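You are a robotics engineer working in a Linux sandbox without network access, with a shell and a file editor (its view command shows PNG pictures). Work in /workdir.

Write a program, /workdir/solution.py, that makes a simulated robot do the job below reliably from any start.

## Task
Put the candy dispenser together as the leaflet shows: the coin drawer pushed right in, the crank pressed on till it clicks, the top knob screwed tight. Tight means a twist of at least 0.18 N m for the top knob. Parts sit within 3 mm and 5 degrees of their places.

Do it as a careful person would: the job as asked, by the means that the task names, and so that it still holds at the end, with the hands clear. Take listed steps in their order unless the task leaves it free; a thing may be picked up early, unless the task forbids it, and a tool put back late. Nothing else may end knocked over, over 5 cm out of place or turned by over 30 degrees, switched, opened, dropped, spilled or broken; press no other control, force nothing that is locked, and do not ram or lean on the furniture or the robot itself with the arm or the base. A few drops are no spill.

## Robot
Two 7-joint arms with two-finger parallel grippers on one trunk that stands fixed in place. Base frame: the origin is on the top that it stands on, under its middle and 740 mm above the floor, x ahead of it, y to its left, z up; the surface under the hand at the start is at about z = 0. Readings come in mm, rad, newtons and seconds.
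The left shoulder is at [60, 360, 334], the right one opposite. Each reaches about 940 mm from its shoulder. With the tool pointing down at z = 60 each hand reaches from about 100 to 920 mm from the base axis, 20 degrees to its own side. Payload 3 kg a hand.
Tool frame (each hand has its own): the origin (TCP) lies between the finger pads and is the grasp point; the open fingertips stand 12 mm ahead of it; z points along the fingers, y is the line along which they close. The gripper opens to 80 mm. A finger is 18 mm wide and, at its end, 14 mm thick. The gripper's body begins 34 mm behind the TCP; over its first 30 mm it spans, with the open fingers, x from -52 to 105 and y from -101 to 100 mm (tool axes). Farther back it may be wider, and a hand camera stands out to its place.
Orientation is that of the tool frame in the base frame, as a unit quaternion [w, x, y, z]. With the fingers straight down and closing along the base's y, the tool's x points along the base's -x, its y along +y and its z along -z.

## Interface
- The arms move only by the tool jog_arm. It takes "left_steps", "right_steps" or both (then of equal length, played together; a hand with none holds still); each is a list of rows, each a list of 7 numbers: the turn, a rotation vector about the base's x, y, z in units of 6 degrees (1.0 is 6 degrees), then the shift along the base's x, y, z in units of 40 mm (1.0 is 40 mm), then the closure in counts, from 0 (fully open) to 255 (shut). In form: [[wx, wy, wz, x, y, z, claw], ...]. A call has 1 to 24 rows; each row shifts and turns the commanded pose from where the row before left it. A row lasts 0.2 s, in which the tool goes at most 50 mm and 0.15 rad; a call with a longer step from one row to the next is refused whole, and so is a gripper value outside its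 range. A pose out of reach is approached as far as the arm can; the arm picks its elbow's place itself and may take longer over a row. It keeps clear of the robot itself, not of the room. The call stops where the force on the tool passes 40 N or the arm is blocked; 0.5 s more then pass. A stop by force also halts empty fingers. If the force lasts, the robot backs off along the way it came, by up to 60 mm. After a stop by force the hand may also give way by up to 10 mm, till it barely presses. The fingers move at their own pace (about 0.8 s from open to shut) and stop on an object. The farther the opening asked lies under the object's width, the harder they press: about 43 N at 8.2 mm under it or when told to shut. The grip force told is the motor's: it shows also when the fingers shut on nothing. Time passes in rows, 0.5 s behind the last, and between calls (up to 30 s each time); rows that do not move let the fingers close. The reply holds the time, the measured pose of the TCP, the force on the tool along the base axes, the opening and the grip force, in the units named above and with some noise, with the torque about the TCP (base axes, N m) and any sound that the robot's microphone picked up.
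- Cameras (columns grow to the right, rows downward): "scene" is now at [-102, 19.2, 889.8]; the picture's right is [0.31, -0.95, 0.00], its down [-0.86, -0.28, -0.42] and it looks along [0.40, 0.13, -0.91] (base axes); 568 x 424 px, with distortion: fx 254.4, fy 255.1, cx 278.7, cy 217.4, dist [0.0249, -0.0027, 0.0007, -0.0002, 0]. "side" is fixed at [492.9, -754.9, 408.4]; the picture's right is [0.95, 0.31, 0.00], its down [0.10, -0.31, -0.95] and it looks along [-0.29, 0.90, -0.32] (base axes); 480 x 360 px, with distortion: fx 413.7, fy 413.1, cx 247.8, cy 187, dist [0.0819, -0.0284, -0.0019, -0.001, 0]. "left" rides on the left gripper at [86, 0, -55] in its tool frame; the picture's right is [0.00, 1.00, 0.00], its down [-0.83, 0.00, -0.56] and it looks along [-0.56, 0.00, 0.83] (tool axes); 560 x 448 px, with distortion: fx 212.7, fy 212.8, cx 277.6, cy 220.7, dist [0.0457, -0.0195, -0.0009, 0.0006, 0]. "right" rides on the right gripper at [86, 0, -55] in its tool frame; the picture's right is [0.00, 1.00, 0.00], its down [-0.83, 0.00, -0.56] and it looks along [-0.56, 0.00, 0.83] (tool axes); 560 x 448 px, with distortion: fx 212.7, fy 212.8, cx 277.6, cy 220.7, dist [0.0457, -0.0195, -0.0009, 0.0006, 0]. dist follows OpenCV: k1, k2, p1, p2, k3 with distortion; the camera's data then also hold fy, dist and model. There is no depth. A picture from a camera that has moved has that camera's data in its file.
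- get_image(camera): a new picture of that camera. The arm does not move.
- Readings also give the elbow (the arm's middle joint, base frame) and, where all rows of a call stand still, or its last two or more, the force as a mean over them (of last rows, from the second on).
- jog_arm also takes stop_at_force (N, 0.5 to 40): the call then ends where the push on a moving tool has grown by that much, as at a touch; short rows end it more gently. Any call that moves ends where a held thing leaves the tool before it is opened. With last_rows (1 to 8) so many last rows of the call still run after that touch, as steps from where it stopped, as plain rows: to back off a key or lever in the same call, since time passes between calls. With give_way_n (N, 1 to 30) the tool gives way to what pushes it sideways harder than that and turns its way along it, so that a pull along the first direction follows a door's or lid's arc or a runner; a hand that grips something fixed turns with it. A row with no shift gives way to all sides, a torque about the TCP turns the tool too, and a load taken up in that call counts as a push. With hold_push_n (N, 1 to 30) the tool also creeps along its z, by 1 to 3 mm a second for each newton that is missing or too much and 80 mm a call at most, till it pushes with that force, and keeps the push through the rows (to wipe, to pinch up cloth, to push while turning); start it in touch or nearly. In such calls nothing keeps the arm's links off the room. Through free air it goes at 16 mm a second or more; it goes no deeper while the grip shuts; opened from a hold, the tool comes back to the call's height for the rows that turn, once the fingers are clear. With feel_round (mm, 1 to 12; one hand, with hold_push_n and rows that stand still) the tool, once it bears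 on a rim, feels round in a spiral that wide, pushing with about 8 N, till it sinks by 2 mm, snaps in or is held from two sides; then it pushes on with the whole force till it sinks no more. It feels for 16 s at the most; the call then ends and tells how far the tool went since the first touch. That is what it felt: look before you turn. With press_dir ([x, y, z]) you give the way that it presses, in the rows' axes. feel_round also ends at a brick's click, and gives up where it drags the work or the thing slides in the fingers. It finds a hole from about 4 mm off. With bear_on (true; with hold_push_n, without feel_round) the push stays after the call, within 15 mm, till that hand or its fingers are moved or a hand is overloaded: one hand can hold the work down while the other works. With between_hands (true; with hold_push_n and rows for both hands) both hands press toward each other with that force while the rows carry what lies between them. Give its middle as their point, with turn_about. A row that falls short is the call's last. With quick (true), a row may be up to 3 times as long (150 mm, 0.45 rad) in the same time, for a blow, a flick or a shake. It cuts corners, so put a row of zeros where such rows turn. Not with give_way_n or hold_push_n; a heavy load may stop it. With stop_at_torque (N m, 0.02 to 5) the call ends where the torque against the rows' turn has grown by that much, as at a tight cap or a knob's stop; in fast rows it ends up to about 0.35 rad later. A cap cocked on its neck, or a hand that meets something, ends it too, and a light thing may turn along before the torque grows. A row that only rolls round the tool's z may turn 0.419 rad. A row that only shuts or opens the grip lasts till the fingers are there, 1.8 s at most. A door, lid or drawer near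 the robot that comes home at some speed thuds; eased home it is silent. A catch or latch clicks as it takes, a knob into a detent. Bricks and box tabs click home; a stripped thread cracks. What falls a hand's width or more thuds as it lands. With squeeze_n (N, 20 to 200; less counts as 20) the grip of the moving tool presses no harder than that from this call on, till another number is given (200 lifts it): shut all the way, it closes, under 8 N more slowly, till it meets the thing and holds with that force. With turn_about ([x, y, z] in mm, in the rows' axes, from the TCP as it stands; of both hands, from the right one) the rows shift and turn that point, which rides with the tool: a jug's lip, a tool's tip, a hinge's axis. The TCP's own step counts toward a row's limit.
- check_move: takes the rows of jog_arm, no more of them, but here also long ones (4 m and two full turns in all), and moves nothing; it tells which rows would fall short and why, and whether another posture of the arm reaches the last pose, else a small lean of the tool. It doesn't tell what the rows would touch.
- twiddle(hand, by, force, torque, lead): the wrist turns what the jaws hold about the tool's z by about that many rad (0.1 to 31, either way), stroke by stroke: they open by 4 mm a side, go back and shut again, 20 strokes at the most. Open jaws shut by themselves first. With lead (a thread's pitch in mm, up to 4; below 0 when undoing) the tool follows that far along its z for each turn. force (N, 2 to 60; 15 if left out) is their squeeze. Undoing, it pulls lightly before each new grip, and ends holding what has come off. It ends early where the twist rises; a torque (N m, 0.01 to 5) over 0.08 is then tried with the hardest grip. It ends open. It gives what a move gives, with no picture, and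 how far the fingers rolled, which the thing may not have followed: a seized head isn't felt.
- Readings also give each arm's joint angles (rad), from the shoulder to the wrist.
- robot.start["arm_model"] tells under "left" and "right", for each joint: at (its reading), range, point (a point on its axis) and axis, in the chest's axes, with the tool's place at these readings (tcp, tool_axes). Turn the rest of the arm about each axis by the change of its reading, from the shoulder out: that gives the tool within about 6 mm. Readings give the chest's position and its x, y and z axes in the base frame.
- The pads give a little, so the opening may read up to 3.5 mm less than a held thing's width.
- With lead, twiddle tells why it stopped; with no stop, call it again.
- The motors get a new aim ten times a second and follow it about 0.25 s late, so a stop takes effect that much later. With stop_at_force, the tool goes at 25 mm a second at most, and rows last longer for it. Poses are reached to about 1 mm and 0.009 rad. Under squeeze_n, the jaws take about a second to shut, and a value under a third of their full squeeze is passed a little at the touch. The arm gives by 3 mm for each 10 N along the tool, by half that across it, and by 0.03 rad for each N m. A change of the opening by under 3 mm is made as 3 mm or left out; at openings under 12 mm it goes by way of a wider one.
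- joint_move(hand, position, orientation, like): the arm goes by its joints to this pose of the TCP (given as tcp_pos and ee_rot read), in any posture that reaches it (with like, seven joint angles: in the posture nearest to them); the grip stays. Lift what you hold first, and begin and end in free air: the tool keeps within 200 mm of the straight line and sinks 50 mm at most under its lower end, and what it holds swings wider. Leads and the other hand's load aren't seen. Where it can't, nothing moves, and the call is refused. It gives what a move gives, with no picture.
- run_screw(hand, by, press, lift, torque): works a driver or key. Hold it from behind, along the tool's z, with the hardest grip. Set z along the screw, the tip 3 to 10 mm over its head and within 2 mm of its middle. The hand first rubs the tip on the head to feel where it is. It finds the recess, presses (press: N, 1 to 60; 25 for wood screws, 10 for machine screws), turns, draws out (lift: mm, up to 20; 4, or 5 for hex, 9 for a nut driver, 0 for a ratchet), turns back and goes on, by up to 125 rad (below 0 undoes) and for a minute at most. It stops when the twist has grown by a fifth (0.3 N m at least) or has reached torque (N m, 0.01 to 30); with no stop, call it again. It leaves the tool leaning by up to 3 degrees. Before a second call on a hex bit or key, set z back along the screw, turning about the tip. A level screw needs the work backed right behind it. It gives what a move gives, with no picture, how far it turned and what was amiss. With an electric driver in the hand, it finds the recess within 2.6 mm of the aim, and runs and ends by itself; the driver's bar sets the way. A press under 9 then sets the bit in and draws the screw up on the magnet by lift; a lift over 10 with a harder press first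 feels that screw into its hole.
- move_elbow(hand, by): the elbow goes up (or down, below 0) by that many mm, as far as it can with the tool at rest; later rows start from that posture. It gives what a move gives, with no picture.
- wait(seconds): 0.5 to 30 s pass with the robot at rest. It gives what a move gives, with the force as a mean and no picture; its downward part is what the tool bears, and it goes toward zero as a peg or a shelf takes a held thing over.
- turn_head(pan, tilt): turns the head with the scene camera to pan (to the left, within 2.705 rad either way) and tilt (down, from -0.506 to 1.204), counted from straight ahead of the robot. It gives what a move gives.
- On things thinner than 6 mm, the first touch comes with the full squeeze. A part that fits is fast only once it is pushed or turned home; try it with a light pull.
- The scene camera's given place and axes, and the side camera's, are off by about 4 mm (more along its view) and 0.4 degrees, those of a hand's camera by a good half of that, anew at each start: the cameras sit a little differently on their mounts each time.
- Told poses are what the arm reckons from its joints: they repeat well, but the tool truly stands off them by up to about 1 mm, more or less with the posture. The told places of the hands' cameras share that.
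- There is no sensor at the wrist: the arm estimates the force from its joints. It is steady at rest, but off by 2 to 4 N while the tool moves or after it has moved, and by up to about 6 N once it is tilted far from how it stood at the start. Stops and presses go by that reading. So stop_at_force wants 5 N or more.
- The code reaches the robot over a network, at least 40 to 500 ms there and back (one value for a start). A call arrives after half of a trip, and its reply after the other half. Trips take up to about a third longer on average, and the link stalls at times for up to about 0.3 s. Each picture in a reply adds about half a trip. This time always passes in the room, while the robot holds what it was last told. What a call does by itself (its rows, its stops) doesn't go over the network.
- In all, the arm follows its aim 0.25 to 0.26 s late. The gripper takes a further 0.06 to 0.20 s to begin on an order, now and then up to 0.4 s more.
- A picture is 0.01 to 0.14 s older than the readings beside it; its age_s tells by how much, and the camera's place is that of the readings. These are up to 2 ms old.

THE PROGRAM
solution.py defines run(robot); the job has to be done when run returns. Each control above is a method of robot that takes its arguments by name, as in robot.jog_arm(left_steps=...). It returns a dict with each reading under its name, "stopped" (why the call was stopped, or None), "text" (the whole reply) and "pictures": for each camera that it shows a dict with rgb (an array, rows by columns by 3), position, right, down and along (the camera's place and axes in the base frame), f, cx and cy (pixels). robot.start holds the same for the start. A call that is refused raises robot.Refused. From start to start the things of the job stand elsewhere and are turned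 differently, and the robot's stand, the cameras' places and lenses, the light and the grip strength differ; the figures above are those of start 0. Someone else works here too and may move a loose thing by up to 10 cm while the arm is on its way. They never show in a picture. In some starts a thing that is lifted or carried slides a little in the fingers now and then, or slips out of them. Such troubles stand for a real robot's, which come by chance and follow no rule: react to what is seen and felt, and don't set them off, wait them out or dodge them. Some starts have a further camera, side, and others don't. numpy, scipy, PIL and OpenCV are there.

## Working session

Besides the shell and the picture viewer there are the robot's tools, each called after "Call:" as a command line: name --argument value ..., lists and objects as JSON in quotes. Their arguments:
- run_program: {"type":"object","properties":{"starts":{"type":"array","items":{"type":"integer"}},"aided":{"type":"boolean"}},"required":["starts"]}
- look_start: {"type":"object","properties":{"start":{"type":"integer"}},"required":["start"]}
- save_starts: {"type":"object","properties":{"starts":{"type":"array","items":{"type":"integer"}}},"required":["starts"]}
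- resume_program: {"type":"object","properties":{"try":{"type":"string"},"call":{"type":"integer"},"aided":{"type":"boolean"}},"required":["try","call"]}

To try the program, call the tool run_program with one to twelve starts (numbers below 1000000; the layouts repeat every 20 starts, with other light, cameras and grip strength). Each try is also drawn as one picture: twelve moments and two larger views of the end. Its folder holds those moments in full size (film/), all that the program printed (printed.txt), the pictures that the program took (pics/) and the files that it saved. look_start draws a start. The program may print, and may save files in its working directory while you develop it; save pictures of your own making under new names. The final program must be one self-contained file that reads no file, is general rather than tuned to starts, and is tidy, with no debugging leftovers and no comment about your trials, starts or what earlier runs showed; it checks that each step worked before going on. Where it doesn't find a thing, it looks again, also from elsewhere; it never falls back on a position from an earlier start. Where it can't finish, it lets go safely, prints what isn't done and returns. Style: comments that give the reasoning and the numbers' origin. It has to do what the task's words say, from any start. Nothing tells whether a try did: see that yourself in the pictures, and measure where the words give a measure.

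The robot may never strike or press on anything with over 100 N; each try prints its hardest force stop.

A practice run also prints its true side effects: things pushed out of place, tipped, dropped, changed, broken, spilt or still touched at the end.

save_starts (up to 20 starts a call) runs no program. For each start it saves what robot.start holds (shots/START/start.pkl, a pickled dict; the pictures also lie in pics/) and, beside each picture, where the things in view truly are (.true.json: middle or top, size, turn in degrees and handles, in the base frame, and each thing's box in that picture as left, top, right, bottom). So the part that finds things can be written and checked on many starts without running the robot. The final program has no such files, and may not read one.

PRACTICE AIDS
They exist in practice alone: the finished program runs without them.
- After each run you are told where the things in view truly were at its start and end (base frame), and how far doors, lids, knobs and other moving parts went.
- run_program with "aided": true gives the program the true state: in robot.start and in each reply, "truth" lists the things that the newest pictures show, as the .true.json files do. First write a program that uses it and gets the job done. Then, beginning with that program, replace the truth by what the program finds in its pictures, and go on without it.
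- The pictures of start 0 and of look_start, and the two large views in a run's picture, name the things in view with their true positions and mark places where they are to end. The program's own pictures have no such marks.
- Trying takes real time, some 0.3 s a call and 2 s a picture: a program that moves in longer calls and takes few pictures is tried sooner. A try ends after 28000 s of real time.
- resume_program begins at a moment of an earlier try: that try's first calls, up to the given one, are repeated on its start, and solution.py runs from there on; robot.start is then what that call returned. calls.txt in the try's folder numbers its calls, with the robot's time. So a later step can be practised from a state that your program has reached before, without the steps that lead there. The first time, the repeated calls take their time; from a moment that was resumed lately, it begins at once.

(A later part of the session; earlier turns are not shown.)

Call:
run_program --starts '[116]' --aided true

```text
start 116: the program ran to its end; ended at 239 s after 147 calls; force stops 1, the hardest at 40 N; side effects: none; picture: runs/026_start116/film.png
truly, at the start (base frame, mm): candy dispenser base middle [409.0, 64.0, 134.0], turned -22.0 degrees; dispensing wheel middle [164.0, -57.0, 11.0], turned 81.0 degrees; guard plate middle [331.0, -354.0, 9.0], turned 158.0 degrees; globe gasket middle [238.0, 99.0, 5.0], turned -83.0 degrees; dispenser globe middle [373.0, 261.0, 53.0], turned -82.0 degrees; top ring middle [330.0, -136.0, 6.0], turned 21.0 degrees; dispenser dome middle [421.0, 406.0, 14.0], turned -62.0 degrees; coin drawer middle [222.0, 404.0, 11.0], turned 144.0 degrees; dispenser crank middle [108.0, -170.0, 9.0], turned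 -55.0 degrees; top knob middle [251.0, -43.0, 13.0], turned -52.0 degrees; leaflet middle [573.0, -251.0, 133.0], turned -89.0 degrees
truly, at the end (base frame, mm): candy dispenser base middle [410.0, 65.0, 134.0], turned 106.0 degrees; dispensing wheel middle [164.0, -57.0, 11.0], turned 81.0 degrees; guard plate middle [331.0, -354.0, 9.0], turned 158.0 degrees; globe gasket middle [238.0, 99.0, 5.0], turned -83.0 degrees; dispenser globe middle [373.0, 261.0, 53.0], turned -82.0 degrees; top ring middle [330.0, -136.0, 6.0], turned 21.0 degrees; dispenser dome middle [421.0, 406.0, 14.0], turned -62.0 degrees; coin drawer middle [512.0, 94.0, 11.0], turned 106.0 degrees; dispenser crank middle [108.0, -170.0, 9.0], turned -55.0 degrees; top knob middle [251.0, -43.0, 13.0], turned -52.0 degrees; leaflet middle [573.0, -251.0, 133.0], turned -89.0 degrees
the left hand did not get where it was sent
 145/ 48 v13 find drawer 0.87 | true-est [3.8 0.4 0. ] yaw 6
 149/ 49 v13 take drawer left lean 45 cost 0.49
 150/ 49 v14 find drawer 0.86 | true-est [4.8 1.4 0. ] yaw 6
 150/ 49 v14 find globe 0.62 | true-est [-1.   7.   0.5]
 153/ 49 v15 lying drawer 0.23 159 | true-est [ 2.1 -0.7  0. ] yaw 0
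 153/ 49 v15 SETBACK it is not where it was
 159/ 52 v16 find drawer 0.87 | true-est [3.2 5.8 0. ] yaw -4
 163/ 53 v16 take drawer left lean 45 cost 0.58
 165/ 53 v17 find drawer 0.86 | true-est [4.8 1.4 0. ] yaw 6
 165/ 53 v17 find globe 0.60 | true-est [-1.   7.   0.5]
 167/ 53 v18 lying drawer 0.16 157 | true-est [ 1.7 -1.   0. ] yaw -0
 167/ 53 v18 SETBACK it is not where it was
 173/ 56 v19 find drawer 0.87 | true-est [3.8 0.4 0. ] yaw 6
 178/ 56 v19 take drawer left lean 45 cost 0.55
 179/ 57 v20 find drawer 0.86 | true-est [4.8 1.4 0. ] yaw 6
 179/ 57 v20 find globe 0.63 | true-est [-1.   7.   0.5]
 182/ 57 v21 lying drawer 0.22 159 | true-est [ 2.3 -0.8  0. ] yaw -0
 182/ 57 v21 SETBACK it is not where it was
 189/ 60 v22 find drawer 0.87 | true-est [3.2 5.8 0. ] yaw -4
 194/ 61 v22 take drawer left lean 45 cost 1.02
 195/ 61 v23 find drawer 0.86 | true-est [1.2 3.8 0. ] yaw -4
 195/ 61 v23 find globe 0.32 | true-est [-7.  10.   0.5]
 198/ 61 v24 lying drawer 0.29 170 | true-est [ 1.9 -0.6  0. ] yaw 0
 198/ 61 v24 SETBACK it is not where it was
 206/ 64 v25 find drawer 0.86 | true-est [3.8 0.4 0. ] yaw 6
 212/ 65 v25 take drawer left lean 45 cost 0.62
 213/ 65 v26 find drawer 0.86 | true-est [4.8 1.4 0. ] yaw 6
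 213/ 65 v26 find globe 0.62 | true-est [-1.   7.   0.5]
 216/ 65 v27 lying drawer 0.23 159 | true-est [ 2.4 -1.   0. ] yaw -0
 216/ 65 v27 SETBACK it is not where it was
 225/ 68 v28 find drawer 0.87 | true-est [6.2 2.8 0. ] yaw -4
 229/ 69 v28 take drawer left lean 45 cost 0.70
 230/ 69 v29 find drawer 0.86 | true-est [4.8 1.4 0. ] yaw 6
 230/ 69 v29 find globe 0.66 | true-est [-1.   7.   0.5]
 233/ 69 v30 lying drawer 0.23 157 | true-est [ 2.  -0.6  0. ] yaw 0
 233/ 69 v30 SETBACK it is not where it was
Not done: putting on the coin drawer, pushing the drawer home, putting on the crank, putting on the dispensing wheel, putting on the guard plate, putting on the globe gasket, putting on the globe, putting on the top ring, putting on the dome, putting on the top knob, tightening the knob. It failed because it is not where it was.
 239/ 72 v31 find drawer 0.87 | true-est [3.8 0.4 0. ] yaw 6
 239/ 72 v31 END
```

```bash
cd /workdir && ls src dev runs | head -100 && wc -l src/*.py && head -120 runs/026_start116/printed.txt
```

```text
dev:
ba.py
ba0.npy
ba1.npy
e1.py
e10.py
e11.py
e12.py
e13.py
e2.py
e3.py
e4.py
e5.py
e6.py
e7.py
e8.py
e9.py
fake.py
geo.py
kin.py
lay.py
log.py
models.py
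mont.py
rig0.py
sv.py
t1.py
t2.py
t3.py
t4.py
t5.py
t6.py
t7.py
t8.py
truth.py
vis.py
why.py
xlib.py

runs:
002_start1
003_start2
004_start2
005_start4
006_start6
007_start6
008_start3
009_start6
012_start4
013_start18
014_start18
015_start4
016_start24
017_start16
017_start6
018_start16
019_start16
020_start16
021_start16
022_start3
022_start6
023_start18
023_start6
024_start100
024_start101
024_start102
024_start103
025_start104
025_start105
025_start106
025_start107
025_start108
025_start109
025_start110
025_start111
025_start112
025_start113
025_start114
025_start115
026_start116

src:
10_basics.py
20_edges.py
25_shapes.py
27_finding.py
30_arms.py
40_motion.py
50_rig.py
60_survey.py
70_grips.py
75_plans.py
77_station.py
80_steps.py
85_front.py
87_stack.py
90_run.py
   101 src/10_basics.py
   364 src/20_edges.py
   163 src/25_shapes.py
   193 src/27_finding.py
   149 src/30_arms.py
   338 src/40_motion.py
    98 src/50_rig.py
   151 src/60_survey.py
   131 src/70_grips.py
   109 src/75_plans.py
   111 src/77_station.py
   163 src/80_steps.py
   133 src/85_front.py
    89 src/87_stack.py
    61 src/90_run.py
  2354 total
   0/  0 v0 STEP looking over the table
  18/  3 v4 find base 0.82 | true-est [-2. -2.  0.] yaw -112
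  18/ 11 v4 find leaflet 0.81 | true-est [ 3. -2.  0.]
  18/ 11 v4 find dome 0.89 | true-est [1. 4. 0.]
  18/ 12 v4 find guard 0.85 | true-est [1. 3. 0.] yaw 6
  18/ 13 v4 find wheel 0.76 | true-est [2. 3. 0.] yaw 1
  18/ 13 v4 find gasket 0.89 | true-est [1.  0.  0.3]
  18/ 16 v4 find drawer 0.85 | true-est [-2.   5.1  0. ] yaw -6
  18/ 16 v4 find ring 0.94 | true-est [3.  2.  0.5]
  18/ 16 v4 find globe 0.76 | true-est [1.  3.  0.5]
  18/ 17 v4 find knob 0.79 | true-est [2. 2. 0.]
  18/ 21 v4 find crank 0.73 | true-est [ 0.6  1.5 -0. ] yaw -5
  18/ 22 v4 front [np.float64(1.0), np.float64(0.9999923254255698), np.float64(0.0), None]
  18/ 22 v4 STEP placing the base
  18/ 22 v4 here inf
  18/ 30 v4 station [408.9  64.5] 45 [] 0.00 inf
  18/ 36 v4 station [408.9  64.5] 15 [] 0.00 1.00
  51/ 36 v5 base 0.68 544 | true-est [ 1.   1.7 -0.7] yaw 1
  87/ 38 v6 find base 0.93 | true-est [2. 2. 0.] yaw 16
  87/ 38 v6 front [None, None, None, None]
  90/ 38 v7 front [np.float64(0.0), None, None, None]
  90/ 43 v7 here 0.89
  90/ 43 v7 STEP putting on the coin drawer
 101/ 44 v7 take drawer left lean 45 cost 1.10
 102/ 44 v8 find drawer 0.86 | true-est [1.  1.7 0. ] yaw 4
 102/ 44 v8 find globe 0.58 | true-est [-1.   1.   0.5]
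 106/ 45 v9 lying drawer 0.40 170 | true-est [0.8 0.9 0. ] yaw 0
 123/ 45 v10 base 0.46 64 | true-est [ 2.7  1.6 -0. ] yaw 0
 127/ 45 v11 base 0.52 207 | true-est [ 0.2  0.2 -0.6] yaw -0
 137/ 46 v12 doorstep 0.21 [1.9 0.8 0. ] | true-est [-0.6 -0.8 -0. ] yaw -0
 137/ 46 v12 base 0.48 192 | true-est [ 0.4 -0.1 -0.2] yaw -0
 138/ 46 v12    > stopped in row 2 (left hand): the force on the tool passed its limit at 40 N (the readings are from after the stop); the commanded pose is now the measured one
 138/ 46 v12 SETBACK the left hand did not get where it was sent
 145/ 48 v13 find drawer 0.87 | true-est [3.8 0.4 0. ] yaw 6
 149/ 49 v13 take drawer left lean 45 cost 0.49
 150/ 49 v14 find drawer 0.86 | true-est [4.8 1.4 0. ] yaw 6
 150/ 49 v14 find globe 0.62 | true-est [-1.   7.   0.5]
 153/ 49 v15 lying drawer 0.23 159 | true-est [ 2.1 -0.7  0. ] yaw 0
 153/ 49 v15 SETBACK it is not where it was
 159/ 52 v16 find drawer 0.87 | true-est [3.2 5.8 0. ] yaw -4
 163/ 53 v16 take drawer left lean 45 cost 0.58
 165/ 53 v17 find drawer 0.86 | true-est [4.8 1.4 0. ] yaw 6
 165/ 53 v17 find globe 0.60 | true-est [-1.   7.   0.5]
 167/ 53 v18 lying drawer 0.16 157 | true-est [ 1.7 -1.   0. ] yaw -0
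 167/ 53 v18 SETBACK it is not where it was
 173/ 56 v19 find drawer 0.87 | true-est [3.8 0.4 0. ] yaw 6
 178/ 56 v19 take drawer left lean 45 cost 0.55
 179/ 57 v20 find drawer 0.86 | true-est [4.8 1.4 0. ] yaw 6
 179/ 57 v20 find globe 0.63 | true-est [-1.   7.   0.5]
 182/ 57 v21 lying drawer 0.22 159 | true-est [ 2.3 -0.8  0. ] yaw -0
 182/ 57 v21 SETBACK it is not where it was
 189/ 60 v22 find drawer 0.87 | true-est [3.2 5.8 0. ] yaw -4
 194/ 61 v22 take drawer left lean 45 cost 1.02
 195/ 61 v23 find drawer 0.86 | true-est [1.2 3.8 0. ] yaw -4
 195/ 61 v23 find globe 0.32 | true-est [-7.  10.   0.5]
 198/ 61 v24 lying drawer 0.29 170 | true-est [ 1.9 -0.6  0. ] yaw 0
 198/ 61 v24 SETBACK it is not where it was
 206/ 64 v25 find drawer 0.86 | true-est [3.8 0.4 0. ] yaw 6
 212/ 65 v25 take drawer left lean 45 cost 0.62
 213/ 65 v26 find drawer 0.86 | true-est [4.8 1.4 0. ] yaw 6
 213/ 65 v26 find globe 0.62 | true-est [-1.   7.   0.5]
 216/ 65 v27 lying drawer 0.23 159 | true-est [ 2.4 -1.   0. ] yaw -0
 216/ 65 v27 SETBACK it is not where it was
 225/ 68 v28 find drawer 0.87 | true-est [6.2 2.8 0. ] yaw -4
 229/ 69 v28 take drawer left lean 45 cost 0.70
 230/ 69 v29 find drawer 0.86 | true-est [4.8 1.4 0. ] yaw 6
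 230/ 69 v29 find globe 0.66 | true-est [-1.   7.   0.5]
 233/ 69 v30 lying drawer 0.23 157 | true-est [ 2.  -0.6  0. ] yaw 0
 233/ 69 v30 SETBACK it is not where it was
Not done: putting on the coin drawer, pushing the drawer home, putting on the crank, putting on the dispensing wheel, putting on the guard plate, putting on the globe gasket, putting on the globe, putting on the top ring, putting on the dome, putting on the top knob, tightening the knob. It failed because it is not where it was.
 239/ 72 v31 find drawer 0.87 | true-est [3.8 0.4 0. ] yaw 6
 239/ 72 v31 END
```

```bash
cd /workdir && cat src/10_basics.py src/40_motion.py src/50_rig.py
```

```text
import copy
import math

import cv2
import numpy as np
from scipy.spatial.transform import Rotation

# Lengths are in mm, angles in rad, forces in N. A pose is a 4 x 4 matrix.

DEG = math.pi / 180
UP = np.array([0.0, 0.0, 1.0])
HANDS = ("left", "right")


class Trouble(Exception):
    """A step did not work. The caller tries again, or gives up safely."""


def turn(vector):
    return Rotation.from_rotvec(vector).as_matrix()


def turn_vector(matrix):
    return Rotation.from_matrix(matrix).as_rotvec()


def spin(angle):
    """The turn about z."""
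    return turn([0.0, 0.0, angle])


def pose(position=(0.0, 0.0, 0.0), rotation=None):
    result = np.eye(4)
    result[:3, 3] = position
    if rotation is not None:
        result[:3, :3] = rotation
    return result


def inverse(frame):
    return pose(-frame[:3, :3].T @ frame[:3, 3], frame[:3, :3].T)


def carry(frame, points):
    """Points given in `frame`, expressed in the frame that `frame` is given in."""
    return np.asarray(points, float) @ frame[:3, :3].T + frame[:3, 3]


def shifted(frame, shift):
    """The same orientation, moved by `shift` along the outer axes."""
    return pose(frame[:3, 3] + shift, frame[:3, :3])


def nudged(frame, change):
    """Moved by change[:3] and turned by change[3:], both along its own axes."""
    return frame @ pose(change[:3], turn(change[3:]))


def between(start, end, share):
    """A pose on the straight way from `start` to `end`."""
    swing = turn_vector(end[:3, :3] @ start[:3, :3].T)
    return pose(start[:3, 3] + share * (end[:3, 3] - start[:3, 3]), turn(share * swing) @ start[:3, :3])


def apart(first, second):
    """The distance and the angle between two poses."""
    return (float(np.linalg.norm(first[:3, 3] - second[:3, 3])),
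            float(np.linalg.norm(turn_vector(first[:3, :3].T @ second[:3, :3]))))


def unit(vectors):
    vectors = np.asarray(vectors, float)
    return vectors / np.maximum(np.linalg.norm(vectors, axis=-1, keepdims=True), 1e-9)


def level(angle):
    """The level unit vector with that bearing."""
    return np.array([math.cos(angle), math.sin(angle), 0.0])


def bearing(vector):
    return math.atan2(vector[1], vector[0])


def wrap(angle, period=2 * math.pi):
    return (angle + period / 2) % period - period / 2


def tilt_of(frame):
    """How far the frame's z leans from upright."""
    return math.acos(max(-1.0, min(1.0, frame[2, 2])))


def tool_pose(position, heading, lean=0.0):
    """A tool pose with the camera's side towards `heading` and the jaws closing level.

    With lean 0 the fingers point down. A positive lean swings them towards the
    camera's side, which raises the camera till it looks down on them from above;
    a negative one lowers the camera till it looks at them from behind.
    """
    return pose(position, spin(heading) @ turn([0.0, -lean, 0.0]) @ np.diag([1.0, -1.0, -1.0]))


# ---------------------------------------------------------------------------
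# Planning and making moves
# ---------------------------------------------------------------------------

SAFE_HEIGHT = 320.0   # nothing on the table, the finished dispenser included, is higher than 290 mm

# mm a row of 0.2 s. A touch at 10 mm/s jolts with up to 40 N, so nothing is met faster.
FAST, BRISK, SLOW, CREEP = 42.0, 24.0, 8.0, 1.5
NO_LOAD = np.zeros((0, 4))


def sample_ways(ways):
    """Poses along ways that have equally many corners: an array of ways by poses."""
    corners = np.array(ways)
    samples = [corners[:, 0]]
    for start, end in zip(corners.swapaxes(0, 1), corners.swapaxes(0, 1)[1:]):
        shift, swing = (end - start)[:, :3, 3], turn_vector(end[:, :3, :3] @ start[:, :3, :3].swapaxes(1, 2))
        count = math.ceil(max(np.linalg.norm(shift, axis=1).max() / 45.0, np.linalg.norm(swing, axis=1).max() / 0.3, 0.1))
        for share in np.arange(1, count + 1) / count:
            samples.append(start.copy())
            samples[-1][:, :3, 3] += share * shift
            samples[-1][:, :3, :3] = turn(share * swing) @ start[:, :3, :3]
    return np.stack(samples, 1)


def place_balls(tools, balls):
    return tools[..., None, :3, 3] + balls[:, :3] @ np.swapaxes(tools[..., :3, :3], -1, -2)


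def load_balls(name, frame):
    """The balls that cover a part at that pose."""
    balls = PARTS[name].balls
    return np.column_stack([carry(frame, balls[:, :3]), balls[:, 3]])


def overhead(tool, load=NO_LOAD):
    """The pose straight above at which the hand and its load clear everything on the table."""
    balls = np.concatenate([hand_balls(80.0), load])
    lowest = (carry(tool, balls[:, :3])[:, 2] - balls[:, 3]).min()
    return shifted(tool, max(SAFE_HEIGHT - lowest, 0.0) * UP)


class Plan:
    """A way for an arm, with the postures along it. `index` tells which of the ways offered it is."""

    def __init__(self, arm, index, way, path, cost):
        self.arm, self.index, self.way, self.path, self.cost = arm, index, way, path, cost
        self.grip = self.twin = self.goal = None   # what the way is for; set by whoever offered it


class Arm:
    def __init__(self, rig, name):
        self.rig, self.name = rig, name
        self.chain = Chain(rig.reply, name)
        self.mount = MOUNT
        self.set_gap(self.gap)
        self.holds, self.held = None, None   # the name of what it holds, and that thing's pose in the tool frame
        self.width, self.came_from = 0.0, None   # the opening with which that was taken, and where it lay
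        self.way_back = []                   # poses that lead back to free air, should a step fail

    def reading(self, key):
        return np.array(self.rig.reply[f"{self.name}_{key}"], float)

    @property
    def tool(self):
        return pose(self.reading("tcp_pos"), Rotation.from_quat(np.roll(self.reading("ee_rot"), -1)).as_matrix())

    @property
    def joints(self):
        return self.reading("joint angles")

    @property
    def gap(self):
        return float(self.reading("finger_gap"))

    @property
    def force(self):
        return self.reading("wrist_force")

    @property
    def load(self):
        return load_balls(self.holds, self.held) if self.holds in PARTS else NO_LOAD

    @property
    def other(self):
        return next(arm for arm in self.rig.arms if arm is not self)

    def balls(self, joints=None):
        """The centres and radii of the balls that cover the arm, its hand and its load."""
        joints = self.joints if joints is None else joints
        hand = np.concatenate([hand_balls(self.gap), self.load])
        centres = [self.chain.balls(joints)[0], place_balls(self.chain.frames(joints)[0][0], hand)]
        return np.concatenate(centres), np.concatenate([Chain.SIZES, hand[:, 3]])

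    # The margins below allow for the coarse balls and for things being known to about 5 mm.

    def hand_room(self, tools, gap, load, blocks):
        """How much room the hand has at these poses."""
        hand = np.concatenate([hand_balls(gap), load])
        centres = place_balls(tools, hand)
        margin = np.full(len(hand), 7.0)
        margin[:6] = margin[len(hand) - len(load):] = 3.0
        body = slice(6, len(hand) - len(load))
        over_table = (centres[..., body, 2] - hand[body, 3]).min(-1)
        return np.min([room_left(centres, hand[:, 3] + margin, blocks), 10.0 * over_table,
                       room_left(centres, hand[:, 3] + 3.0, self.rig.fixed)], 0)

    def link_room(self, joints, gap, load, blocks, other):
        """How much room the links have in these postures, and the hand against the links of both arms."""
        links, sizes = self.chain.balls(joints), Chain.SIZES
        hand = np.concatenate([hand_balls(gap), load])
        centres = place_balls(self.chain.frames(joints)[0], hand)
        moving, wrist = slice(Chain.SHOULDER.stop, None), Chain.WRIST
        return np.min([
            room_left(links[:, moving], sizes[moving] + 12.0, blocks),
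            room_left(links[:, 6:], sizes[6:] + 5.0, self.rig.fixed),
            (links[..., 2] - sizes).min(1) - 15.0,
            ball_gap(centres, hand[:, 3], links[:, Chain.UPPER], sizes[Chain.UPPER]) - 8.0,
            ball_gap(links[:, wrist], sizes[wrist], links[:, Chain.SHOULDER], sizes[Chain.SHOULDER]) - 5.0,
            ball_gap(np.concatenate([links, centres], 1), np.concatenate([sizes, hand[:, 3]]), *other) - 15.0], 0)

    def plans(self, ways, gap, load, blocks, other, tall=(), here=False):
        """Those of the ways that the arm can follow, the best first; with `here`, from its present posture.

        The whole arm keeps off `blocks` and the balls `other`; only the hand may come close to `tall`.
        """
        poses = sample_ways(ways)
        hand_room = self.hand_room(poses, gap, load, blocks).min(1)
        blocks = blocks + list(tall)
        open_ways = np.flatnonzero(hand_room >= 0)
        if not len(open_ways):
            return []
        seeds = [self.joints[None] if here else np.vstack([self.joints, self.chain.seeds(poses[k, -1, :3, 3])])
                 for k in open_ways]
        index = np.repeat(open_ways, [len(group) for group in seeds])
        joints = np.concatenate(seeds)
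        # The posture is chosen where the way is deepest, and followed back to the beginning.
        order = list(range(poses.shape[1]))
        if not here:
            deepest = int(np.argmin(poses[open_ways[0], :, 2, 3]))
            joints = self.chain.solve(poses[index, deepest], joints, 24, ease=0.15)[0]
            for step in order[deepest::-1]:
                joints = self.chain.solve(poses[index, step], joints, 2)[0]
        path, room = np.zeros((len(index), 0, 7)), hand_room[index]
        slack, freedom = np.full(len(index), 9.0), np.full(len(index), 9.0)
        for step in order:
            joints, error, free = self.chain.solve(poses[index, step], joints, 2)
            slack = np.minimum(slack, np.minimum(joints - self.chain.low, self.chain.high - joints).min(1))
            freedom = np.minimum(freedom, free)
            room = np.minimum(room, self.link_room(joints, gap, load, blocks, other))
            keep = (error < 0.01) & (slack > 0.06) & (freedom > 0.07) & (room >= 0)
            path = np.concatenate([path, joints[:, None]], 1)
            index, path, joints, slack, freedom, room = (
                item[keep] for item in (index, path, joints, slack, freedom, room))
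            if not len(index):
                return []
        cost = (2.0 * np.maximum(1 - room / 30.0, 0) ** 2 + 3.0 * np.maximum(1 - slack / 0.45, 0) ** 2
                + 3.0 * np.maximum(1 - freedom / 0.25, 0) ** 2 + 0.08 * np.linalg.norm(path[:, 0] - self.joints, axis=1))
        found = []
        for k in np.argsort(cost):
            if not any(plan.index == index[k] and np.abs(plan.path[0] - path[k, 0]).max() < 0.6 for plan in found):
                found.append(Plan(self, int(index[k]), ways[index[k]], path[k], float(cost[k])))
        return found

    def row(self, shift=(0.0, 0.0, 0.0), swing=(0.0, 0.0, 0.0)):
        return [*(np.array(swing) / (6 * DEG)).tolist(), *(np.array(shift) / 40.0).tolist(), self.claw]

    def rows(self, start, end, pace):
        shift, swing = end[:3, 3] - start[:3, 3], turn_vector(end[:3, :3] @ start[:3, :3].T)
        count = max(1, math.ceil(max(np.linalg.norm(shift) / pace,
                                     np.linalg.norm(swing) / min(0.14, max(pace / 250.0, 0.02)))))
        return [self.row(shift / count, swing / count)] * count

    def jog(self, rows, **options):
        """Play the rows; tells why they were stopped, or None."""
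        for first in range(0, len(rows), 24):
            self.rig.call("jog_arm", **{f"{self.name}_steps": rows[first:first + 24]}, **options)
            if self.rig.reply["stopped"]:
                break
        return self.rig.reply["stopped"]

    def follow(self, *goals, pace=FAST, rest=0, gently=0.0):
        """Go through the poses on straight lines, slowly for the first `gently` mm.

        `rest` rows at the end let the arm come to rest.
        """
        rows, start = [], self.tool
        if gently:
            start = between(start, goals[0], min(gently / max(apart(start, goals[0])[0], 1.0), 1.0))
            rows = self.rows(self.tool, start, SLOW)
        for goal in goals:
            rows += self.rows(start, goal, pace) + [self.row()]   # a still row keeps the corner from being cut
            start = goal
        stopped = self.jog(rows[:-1] + [self.row()] * rest)
        distance, angle = apart(self.tool, start)
        if stopped or distance > 12.0 or angle > 0.1:
            raise Trouble(f"the {self.name} hand did not get where it was sent")

    def advance(self, goal, **options):
        """Go on to a pose, and remember the way back."""
        if apart(self.tool, goal)[0] > 5.0:
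            self.way_back.insert(0, self.tool)
            self.follow(goal, **options)

    def settle(self, goal, pace=SLOW):
        """Go to a pose as exactly as the joints' friction allows."""
        for _ in range(4):
            self.follow(goal, pace=pace, rest=2)
            distance, angle = apart(self.tool, goal)
            if distance < 0.6 and angle < 0.006:
                break

    def feel(self, shift, force, pace):
        """Creep by `shift` till something is met; tells whether it was."""
        return bool(self.jog(self.rows(pose(), pose(shift), pace) + [self.row()], stop_at_force=force))

    def creep(self, goal, force=6.0, pace=CREEP):
        """Creep to a pose; gives how far short of it something was met, or 0.

        The force reading wavers by 4 N, so a touch counts only once it comes twice at the same place.
        """
        short = math.inf
        for _ in range(5):
            if not self.feel(goal[:3, 3] - self.tool[:3, 3], force, pace):
                return 0.0
            before, short = short, apart(self.tool, goal)[0]
            if before - short < 1.0:
                break
        return short

    def set_gap(self, gap):
        """The opening to take on during the next move."""
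        self.claw = float(np.clip(255.0 * (1 - gap / 80.0), 0.0, 255.0))

    def grip(self, gap):
        self.set_gap(gap)
        self.jog([self.row()])

    def seize(self, name, width):
        """Shut the jaws on a thing of that width; tells whether they did. The pads give by up to 3.5 mm."""
        self.grip(0.0)
        if max(width - 5.0, 1.5) < self.gap < width + 3.0:
            self.holds, self.width = name, self.gap
        return self.holds == name

    def release(self):
        self.holds = None
        self.grip(self.gap + 18.0)

    def back_off(self):
        """Go back the way that the hand came, and up till it clears everything."""
        way = self.way_back + [overhead((self.way_back or [self.tool])[-1], self.load)]
        if max(apart(self.tool, stop)[0] for stop in way) > 5.0:
            self.follow(*way, gently=24.0)
        self.way_back = []

    def can_follow(self, goals):
        """Whether the robot itself expects to get along these poses."""
        poses = [self.tool, *goals]
        rows = [self.row(end[:3, 3] - start[:3, 3], turn_vector(end[:3, :3] @ start[:3, :3].T))
                for start, end in zip(poses, poses[1:])]
        return "would fall short" not in self.rig.robot.check_move(**{f"{self.name}_steps": rows})["text"]

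    def free_room(self, joints):
        """How much room the whole arm has in these postures."""
        tools, blocks = self.chain.frames(joints)[0], self.rig.blocks()
        return np.minimum(self.hand_room(tools, self.gap, self.load, blocks),
                          self.link_room(joints, self.gap, self.load, blocks, self.other.balls()))

    def routes(self, goal):
        """Postures to pass on the way to `goal` such that the arm keeps well clear of everything, the best first."""
        start = self.joints
        random = np.random.default_rng(0).normal(size=(120, 7)) * np.linspace(0.0, 0.7, 120)[:, None]
        vias = np.clip((start + goal) / 2 + random, self.chain.low + 0.2, self.chain.high - 0.2)
        share = np.linspace(0.0, 1.0, 14)[:, None]
        paths = np.concatenate([start + share * (vias[:, None] - start), goal + share[::-1] * (vias[:, None] - goal)], 1)
        room = self.free_room(paths.reshape(-1, 7)).reshape(len(vias), -1)
        tools = self.chain.frames(paths.reshape(-1, 7))[0][:, :3, 3].reshape(len(vias), -1, 3)
        # Near its ends the way needs no more room than they have themselves.
        wanted = np.minimum(np.minimum(room[0, 0] + 150 * np.abs(paths - start).max(2),
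                                       room[0, -1] + 150 * np.abs(paths - goal).max(2)) - 3.0, 22.0)
        ends = tools[0, [0, -1]]
        within = (tools > np.minimum(ends.min(0), [150, -650, 330]) - 40) & (tools < np.maximum(ends.max(0), [700, 650, 750]) + 40)
        length = np.linalg.norm(vias - start, axis=1) + np.linalg.norm(vias - goal, axis=1)
        good = np.flatnonzero((room >= wanted).all(1) & within.all((1, 2)))
        return [vias[k] if k else None for k in good[np.argsort(length[good])]]

    def swing(self, goal):
        """Go straight in the joints. joint_move allows only so much of an arc, so a wide one is halved."""
        tools = self.chain.frames(self.joints + np.linspace(0.0, 1.0, 11)[:, None] * (goal - self.joints))[0]
        places = tools[:, :3, 3]
        chord = places[0] + np.linspace(0.0, 1.0, 11)[:, None] * (places[-1] - places[0])
        if np.linalg.norm(places - chord, axis=1).max() > 150.0 or places[:, 2].min() < chord[:, 2].min() - 35.0:
            self.swing((self.joints + goal) / 2)
            self.swing(goal)
            return
        self.rig.call("joint_move", hand=self.name, position=places[-1].tolist(), like=goal.tolist(),
                      orientation=np.roll(Rotation.from_matrix(tools[-1, :3, :3]).as_quat(), 1).tolist())
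        if self.rig.reply["stopped"] or np.abs(self.joints - goal).max() > 0.5:
            raise Trouble(f"the {self.name} arm did not get where it was sent")

    def travel(self, goal):
        """Go to a posture through free air; tells whether that was possible."""
        for attempt in range(4):
            if np.abs(self.joints - goal).max() < 0.02:
                return True
            routes = self.routes(goal)
            if len(routes) <= attempt:
                return False
            try:
                if routes[attempt] is not None:
                    self.swing(routes[attempt])
                self.swing(goal)
                return True
            except self.rig.robot.Refused:
                log("refused", self.name)  #DBG
                continue   # the robot's own check is stricter in places: take another route
        return False

    def parkings(self):
        """Postures that hold the hand high beside the work, with the shoulder turned every way."""
        side = np.sign(self.chain.points[0, 1])
        goal = tool_pose([290.0, side * 640.0, 470.0], -side * 130 * DEG)
        turns = np.linspace(-2.4, 2.4, 13)
        seeds = np.array([[first, -0.5 * math.cos(first + 0.9), -0.9 - first, 2.3, 0.0, 1.3, 0.0] for first in turns])
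        joints, error, _ = self.chain.solve(goal, np.clip(seeds, self.chain.low, self.chain.high), 30)
        slack = np.minimum(joints - self.chain.low, self.chain.high - joints).min(1)
        return joints[(error < 0.01) & (slack > 0.2)]

    def look(self):
        view = View(self.rig.picture(self.name), self.tool @ self.mount, self.tool, self.gap)
        return view.past(np.column_stack(self.other.balls()))

    def past_load(self, view):
        """The view with what the hand holds counted as being in the way."""
        return view.past(load_balls(self.holds, view.tool @ self.held)) if self.holds in PARTS else view


class Rig:
    """The robot, and what it knows of the table."""

    def __init__(self, robot):
        self.robot, self.reply = robot, robot.start
        self.arms = [Arm(self, hand) for hand in HANDS]
        self.fixed = robot_blocks([arm.chain for arm in self.arms])
        self.table = None   # the corners of its top
        self.places = {}    # the poses of the base, the leaflet and the loose parts
        self.built = []     # the parts that have been put on the base
        self.missing = {}   # things that must be found anew, should a step fail, and where to look first
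        self.sounds = ""
        self.setbacks = 0   # in the present step
        self.random = np.random.default_rng(0)

    def call(self, name, **arguments):
        self.reply = getattr(self.robot, name)(**arguments)
        self.sounds += " ".join(line for line in self.reply["text"].splitlines() if line.startswith("heard"))
        for arm in self.arms:
            told = f"{arm.name} hand): the held thing left" in self.reply["text"]
            if arm.holds and (told or arm.gap < arm.width / 2):
                self.missing[arm.holds], arm.holds = arm.tool[:3, 3], None
                raise Trouble("it slipped out of the fingers")

    def clicked(self):
        return "snap" in self.sounds or "click" in self.sounds

    def picture(self, camera):
        return self.robot.get_image(camera=camera)["pictures"][camera]

    def on_table(self, points, margin):
        return depth_within(self.table, points) > margin

    def base_blocks(self, frame):
        blocks = [block(frame, (48, 48), 9, 100), block(frame, radius=54, top=135), block(frame, radius=7, top=270),
                  block(frame, (12, 30), 2, 95, (74, 0))]   # the drawer's handle and the crank
        if "globe" in self.built:
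            blocks += [block(frame, radius=62, top=205), block(frame, radius=47, top=245),
                       block(frame, radius=15, top=285)]
        return blocks

    def blocks_of(self, name):
        frame = self.places[name]
        if name == "base":
            return self.base_blocks(frame)
        if name == "leaflet":   # 420 x 193 x 265 mm; its face leans back from its front edge
            return [block(frame, (210, 96.5 - 14 * k), 0, 53 * (k + 1), (0, 14 * k)) for k in range(5)]
        balls = load_balls(name, frame)
        middle = (balls[:, :2].min(0) + balls[:, :2].max(0)) / 2
        radius = (np.linalg.norm(balls[:, :2] - middle, axis=1) + balls[:, 3]).max()
        return [block(pose([*middle, 0.0]), radius=radius, top=(balls[:, 2] + balls[:, 3]).max())]

    def blocks(self, near=()):
        """What stands on the table, but for the things in `near`. Till the tall ones are found, they may be anywhere."""
        rows = [row for name in self.places if name not in near for row in self.blocks_of(name)]
        if "base" not in self.places or "leaflet" not in self.places:
            rows.append(block(pose([430.0, 0.0, 0.0]), (290, 750), 0, 270))
        return rows

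    def plans(self, ways, arms=None, **options):
        """Plans for either arm, the best first. The other arm is taken to get out of the way, but for its shoulder."""
        found = []
        for arm in arms or self.arms:
            found += arm.plans(ways, other=(arm.other.chain.points[1:2], np.array([75.0])), **options)
        return sorted(found, key=lambda plan: plan.cost)

    def make_room(self, plan):
        """Get the other arm out of the plan's way; tells whether it is."""
        other = plan.arm.other
        swept = [plan.arm.balls(joints) for joints in plan.path]
        centres, radii = np.array([balls[0] for balls in swept]), swept[0][1]

        def room(joints):
            return ball_gap(centres, radii, *other.balls(joints)).min()

        if room(other.joints) < 60.0 and other.holds is None:
            parkings = other.parkings()
            merit = [min(room(joints), 60.0) - 5 * np.abs(joints - other.joints).max() for joints in parkings]
            for k in np.argsort(merit)[::-1][:3]:
                if room(parkings[k]) > 15.0 and other.travel(parkings[k]):
                    break
        return room(other.joints) > 15.0

    def begin(self, plans):
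        """Bring an arm to the beginning of the best of the plans that can be carried out.

        After a setback the choice is shaken up, so that the same thing is not tried over and over.
        """
        for plan in sorted(plans, key=lambda plan: plan.cost + 0.7 * self.setbacks * self.random.random())[:10]:
            if self.make_room(plan) and plan.arm.travel(plan.path[0]) and plan.arm.can_follow(plan.way):
                return plan
        raise Trouble("no arm can get there")

    def park(self, arm):
        parkings = arm.parkings()
        return any(arm.travel(parkings[k]) for k in np.argsort(np.abs(parkings - arm.joints).max(1))[:3])
```

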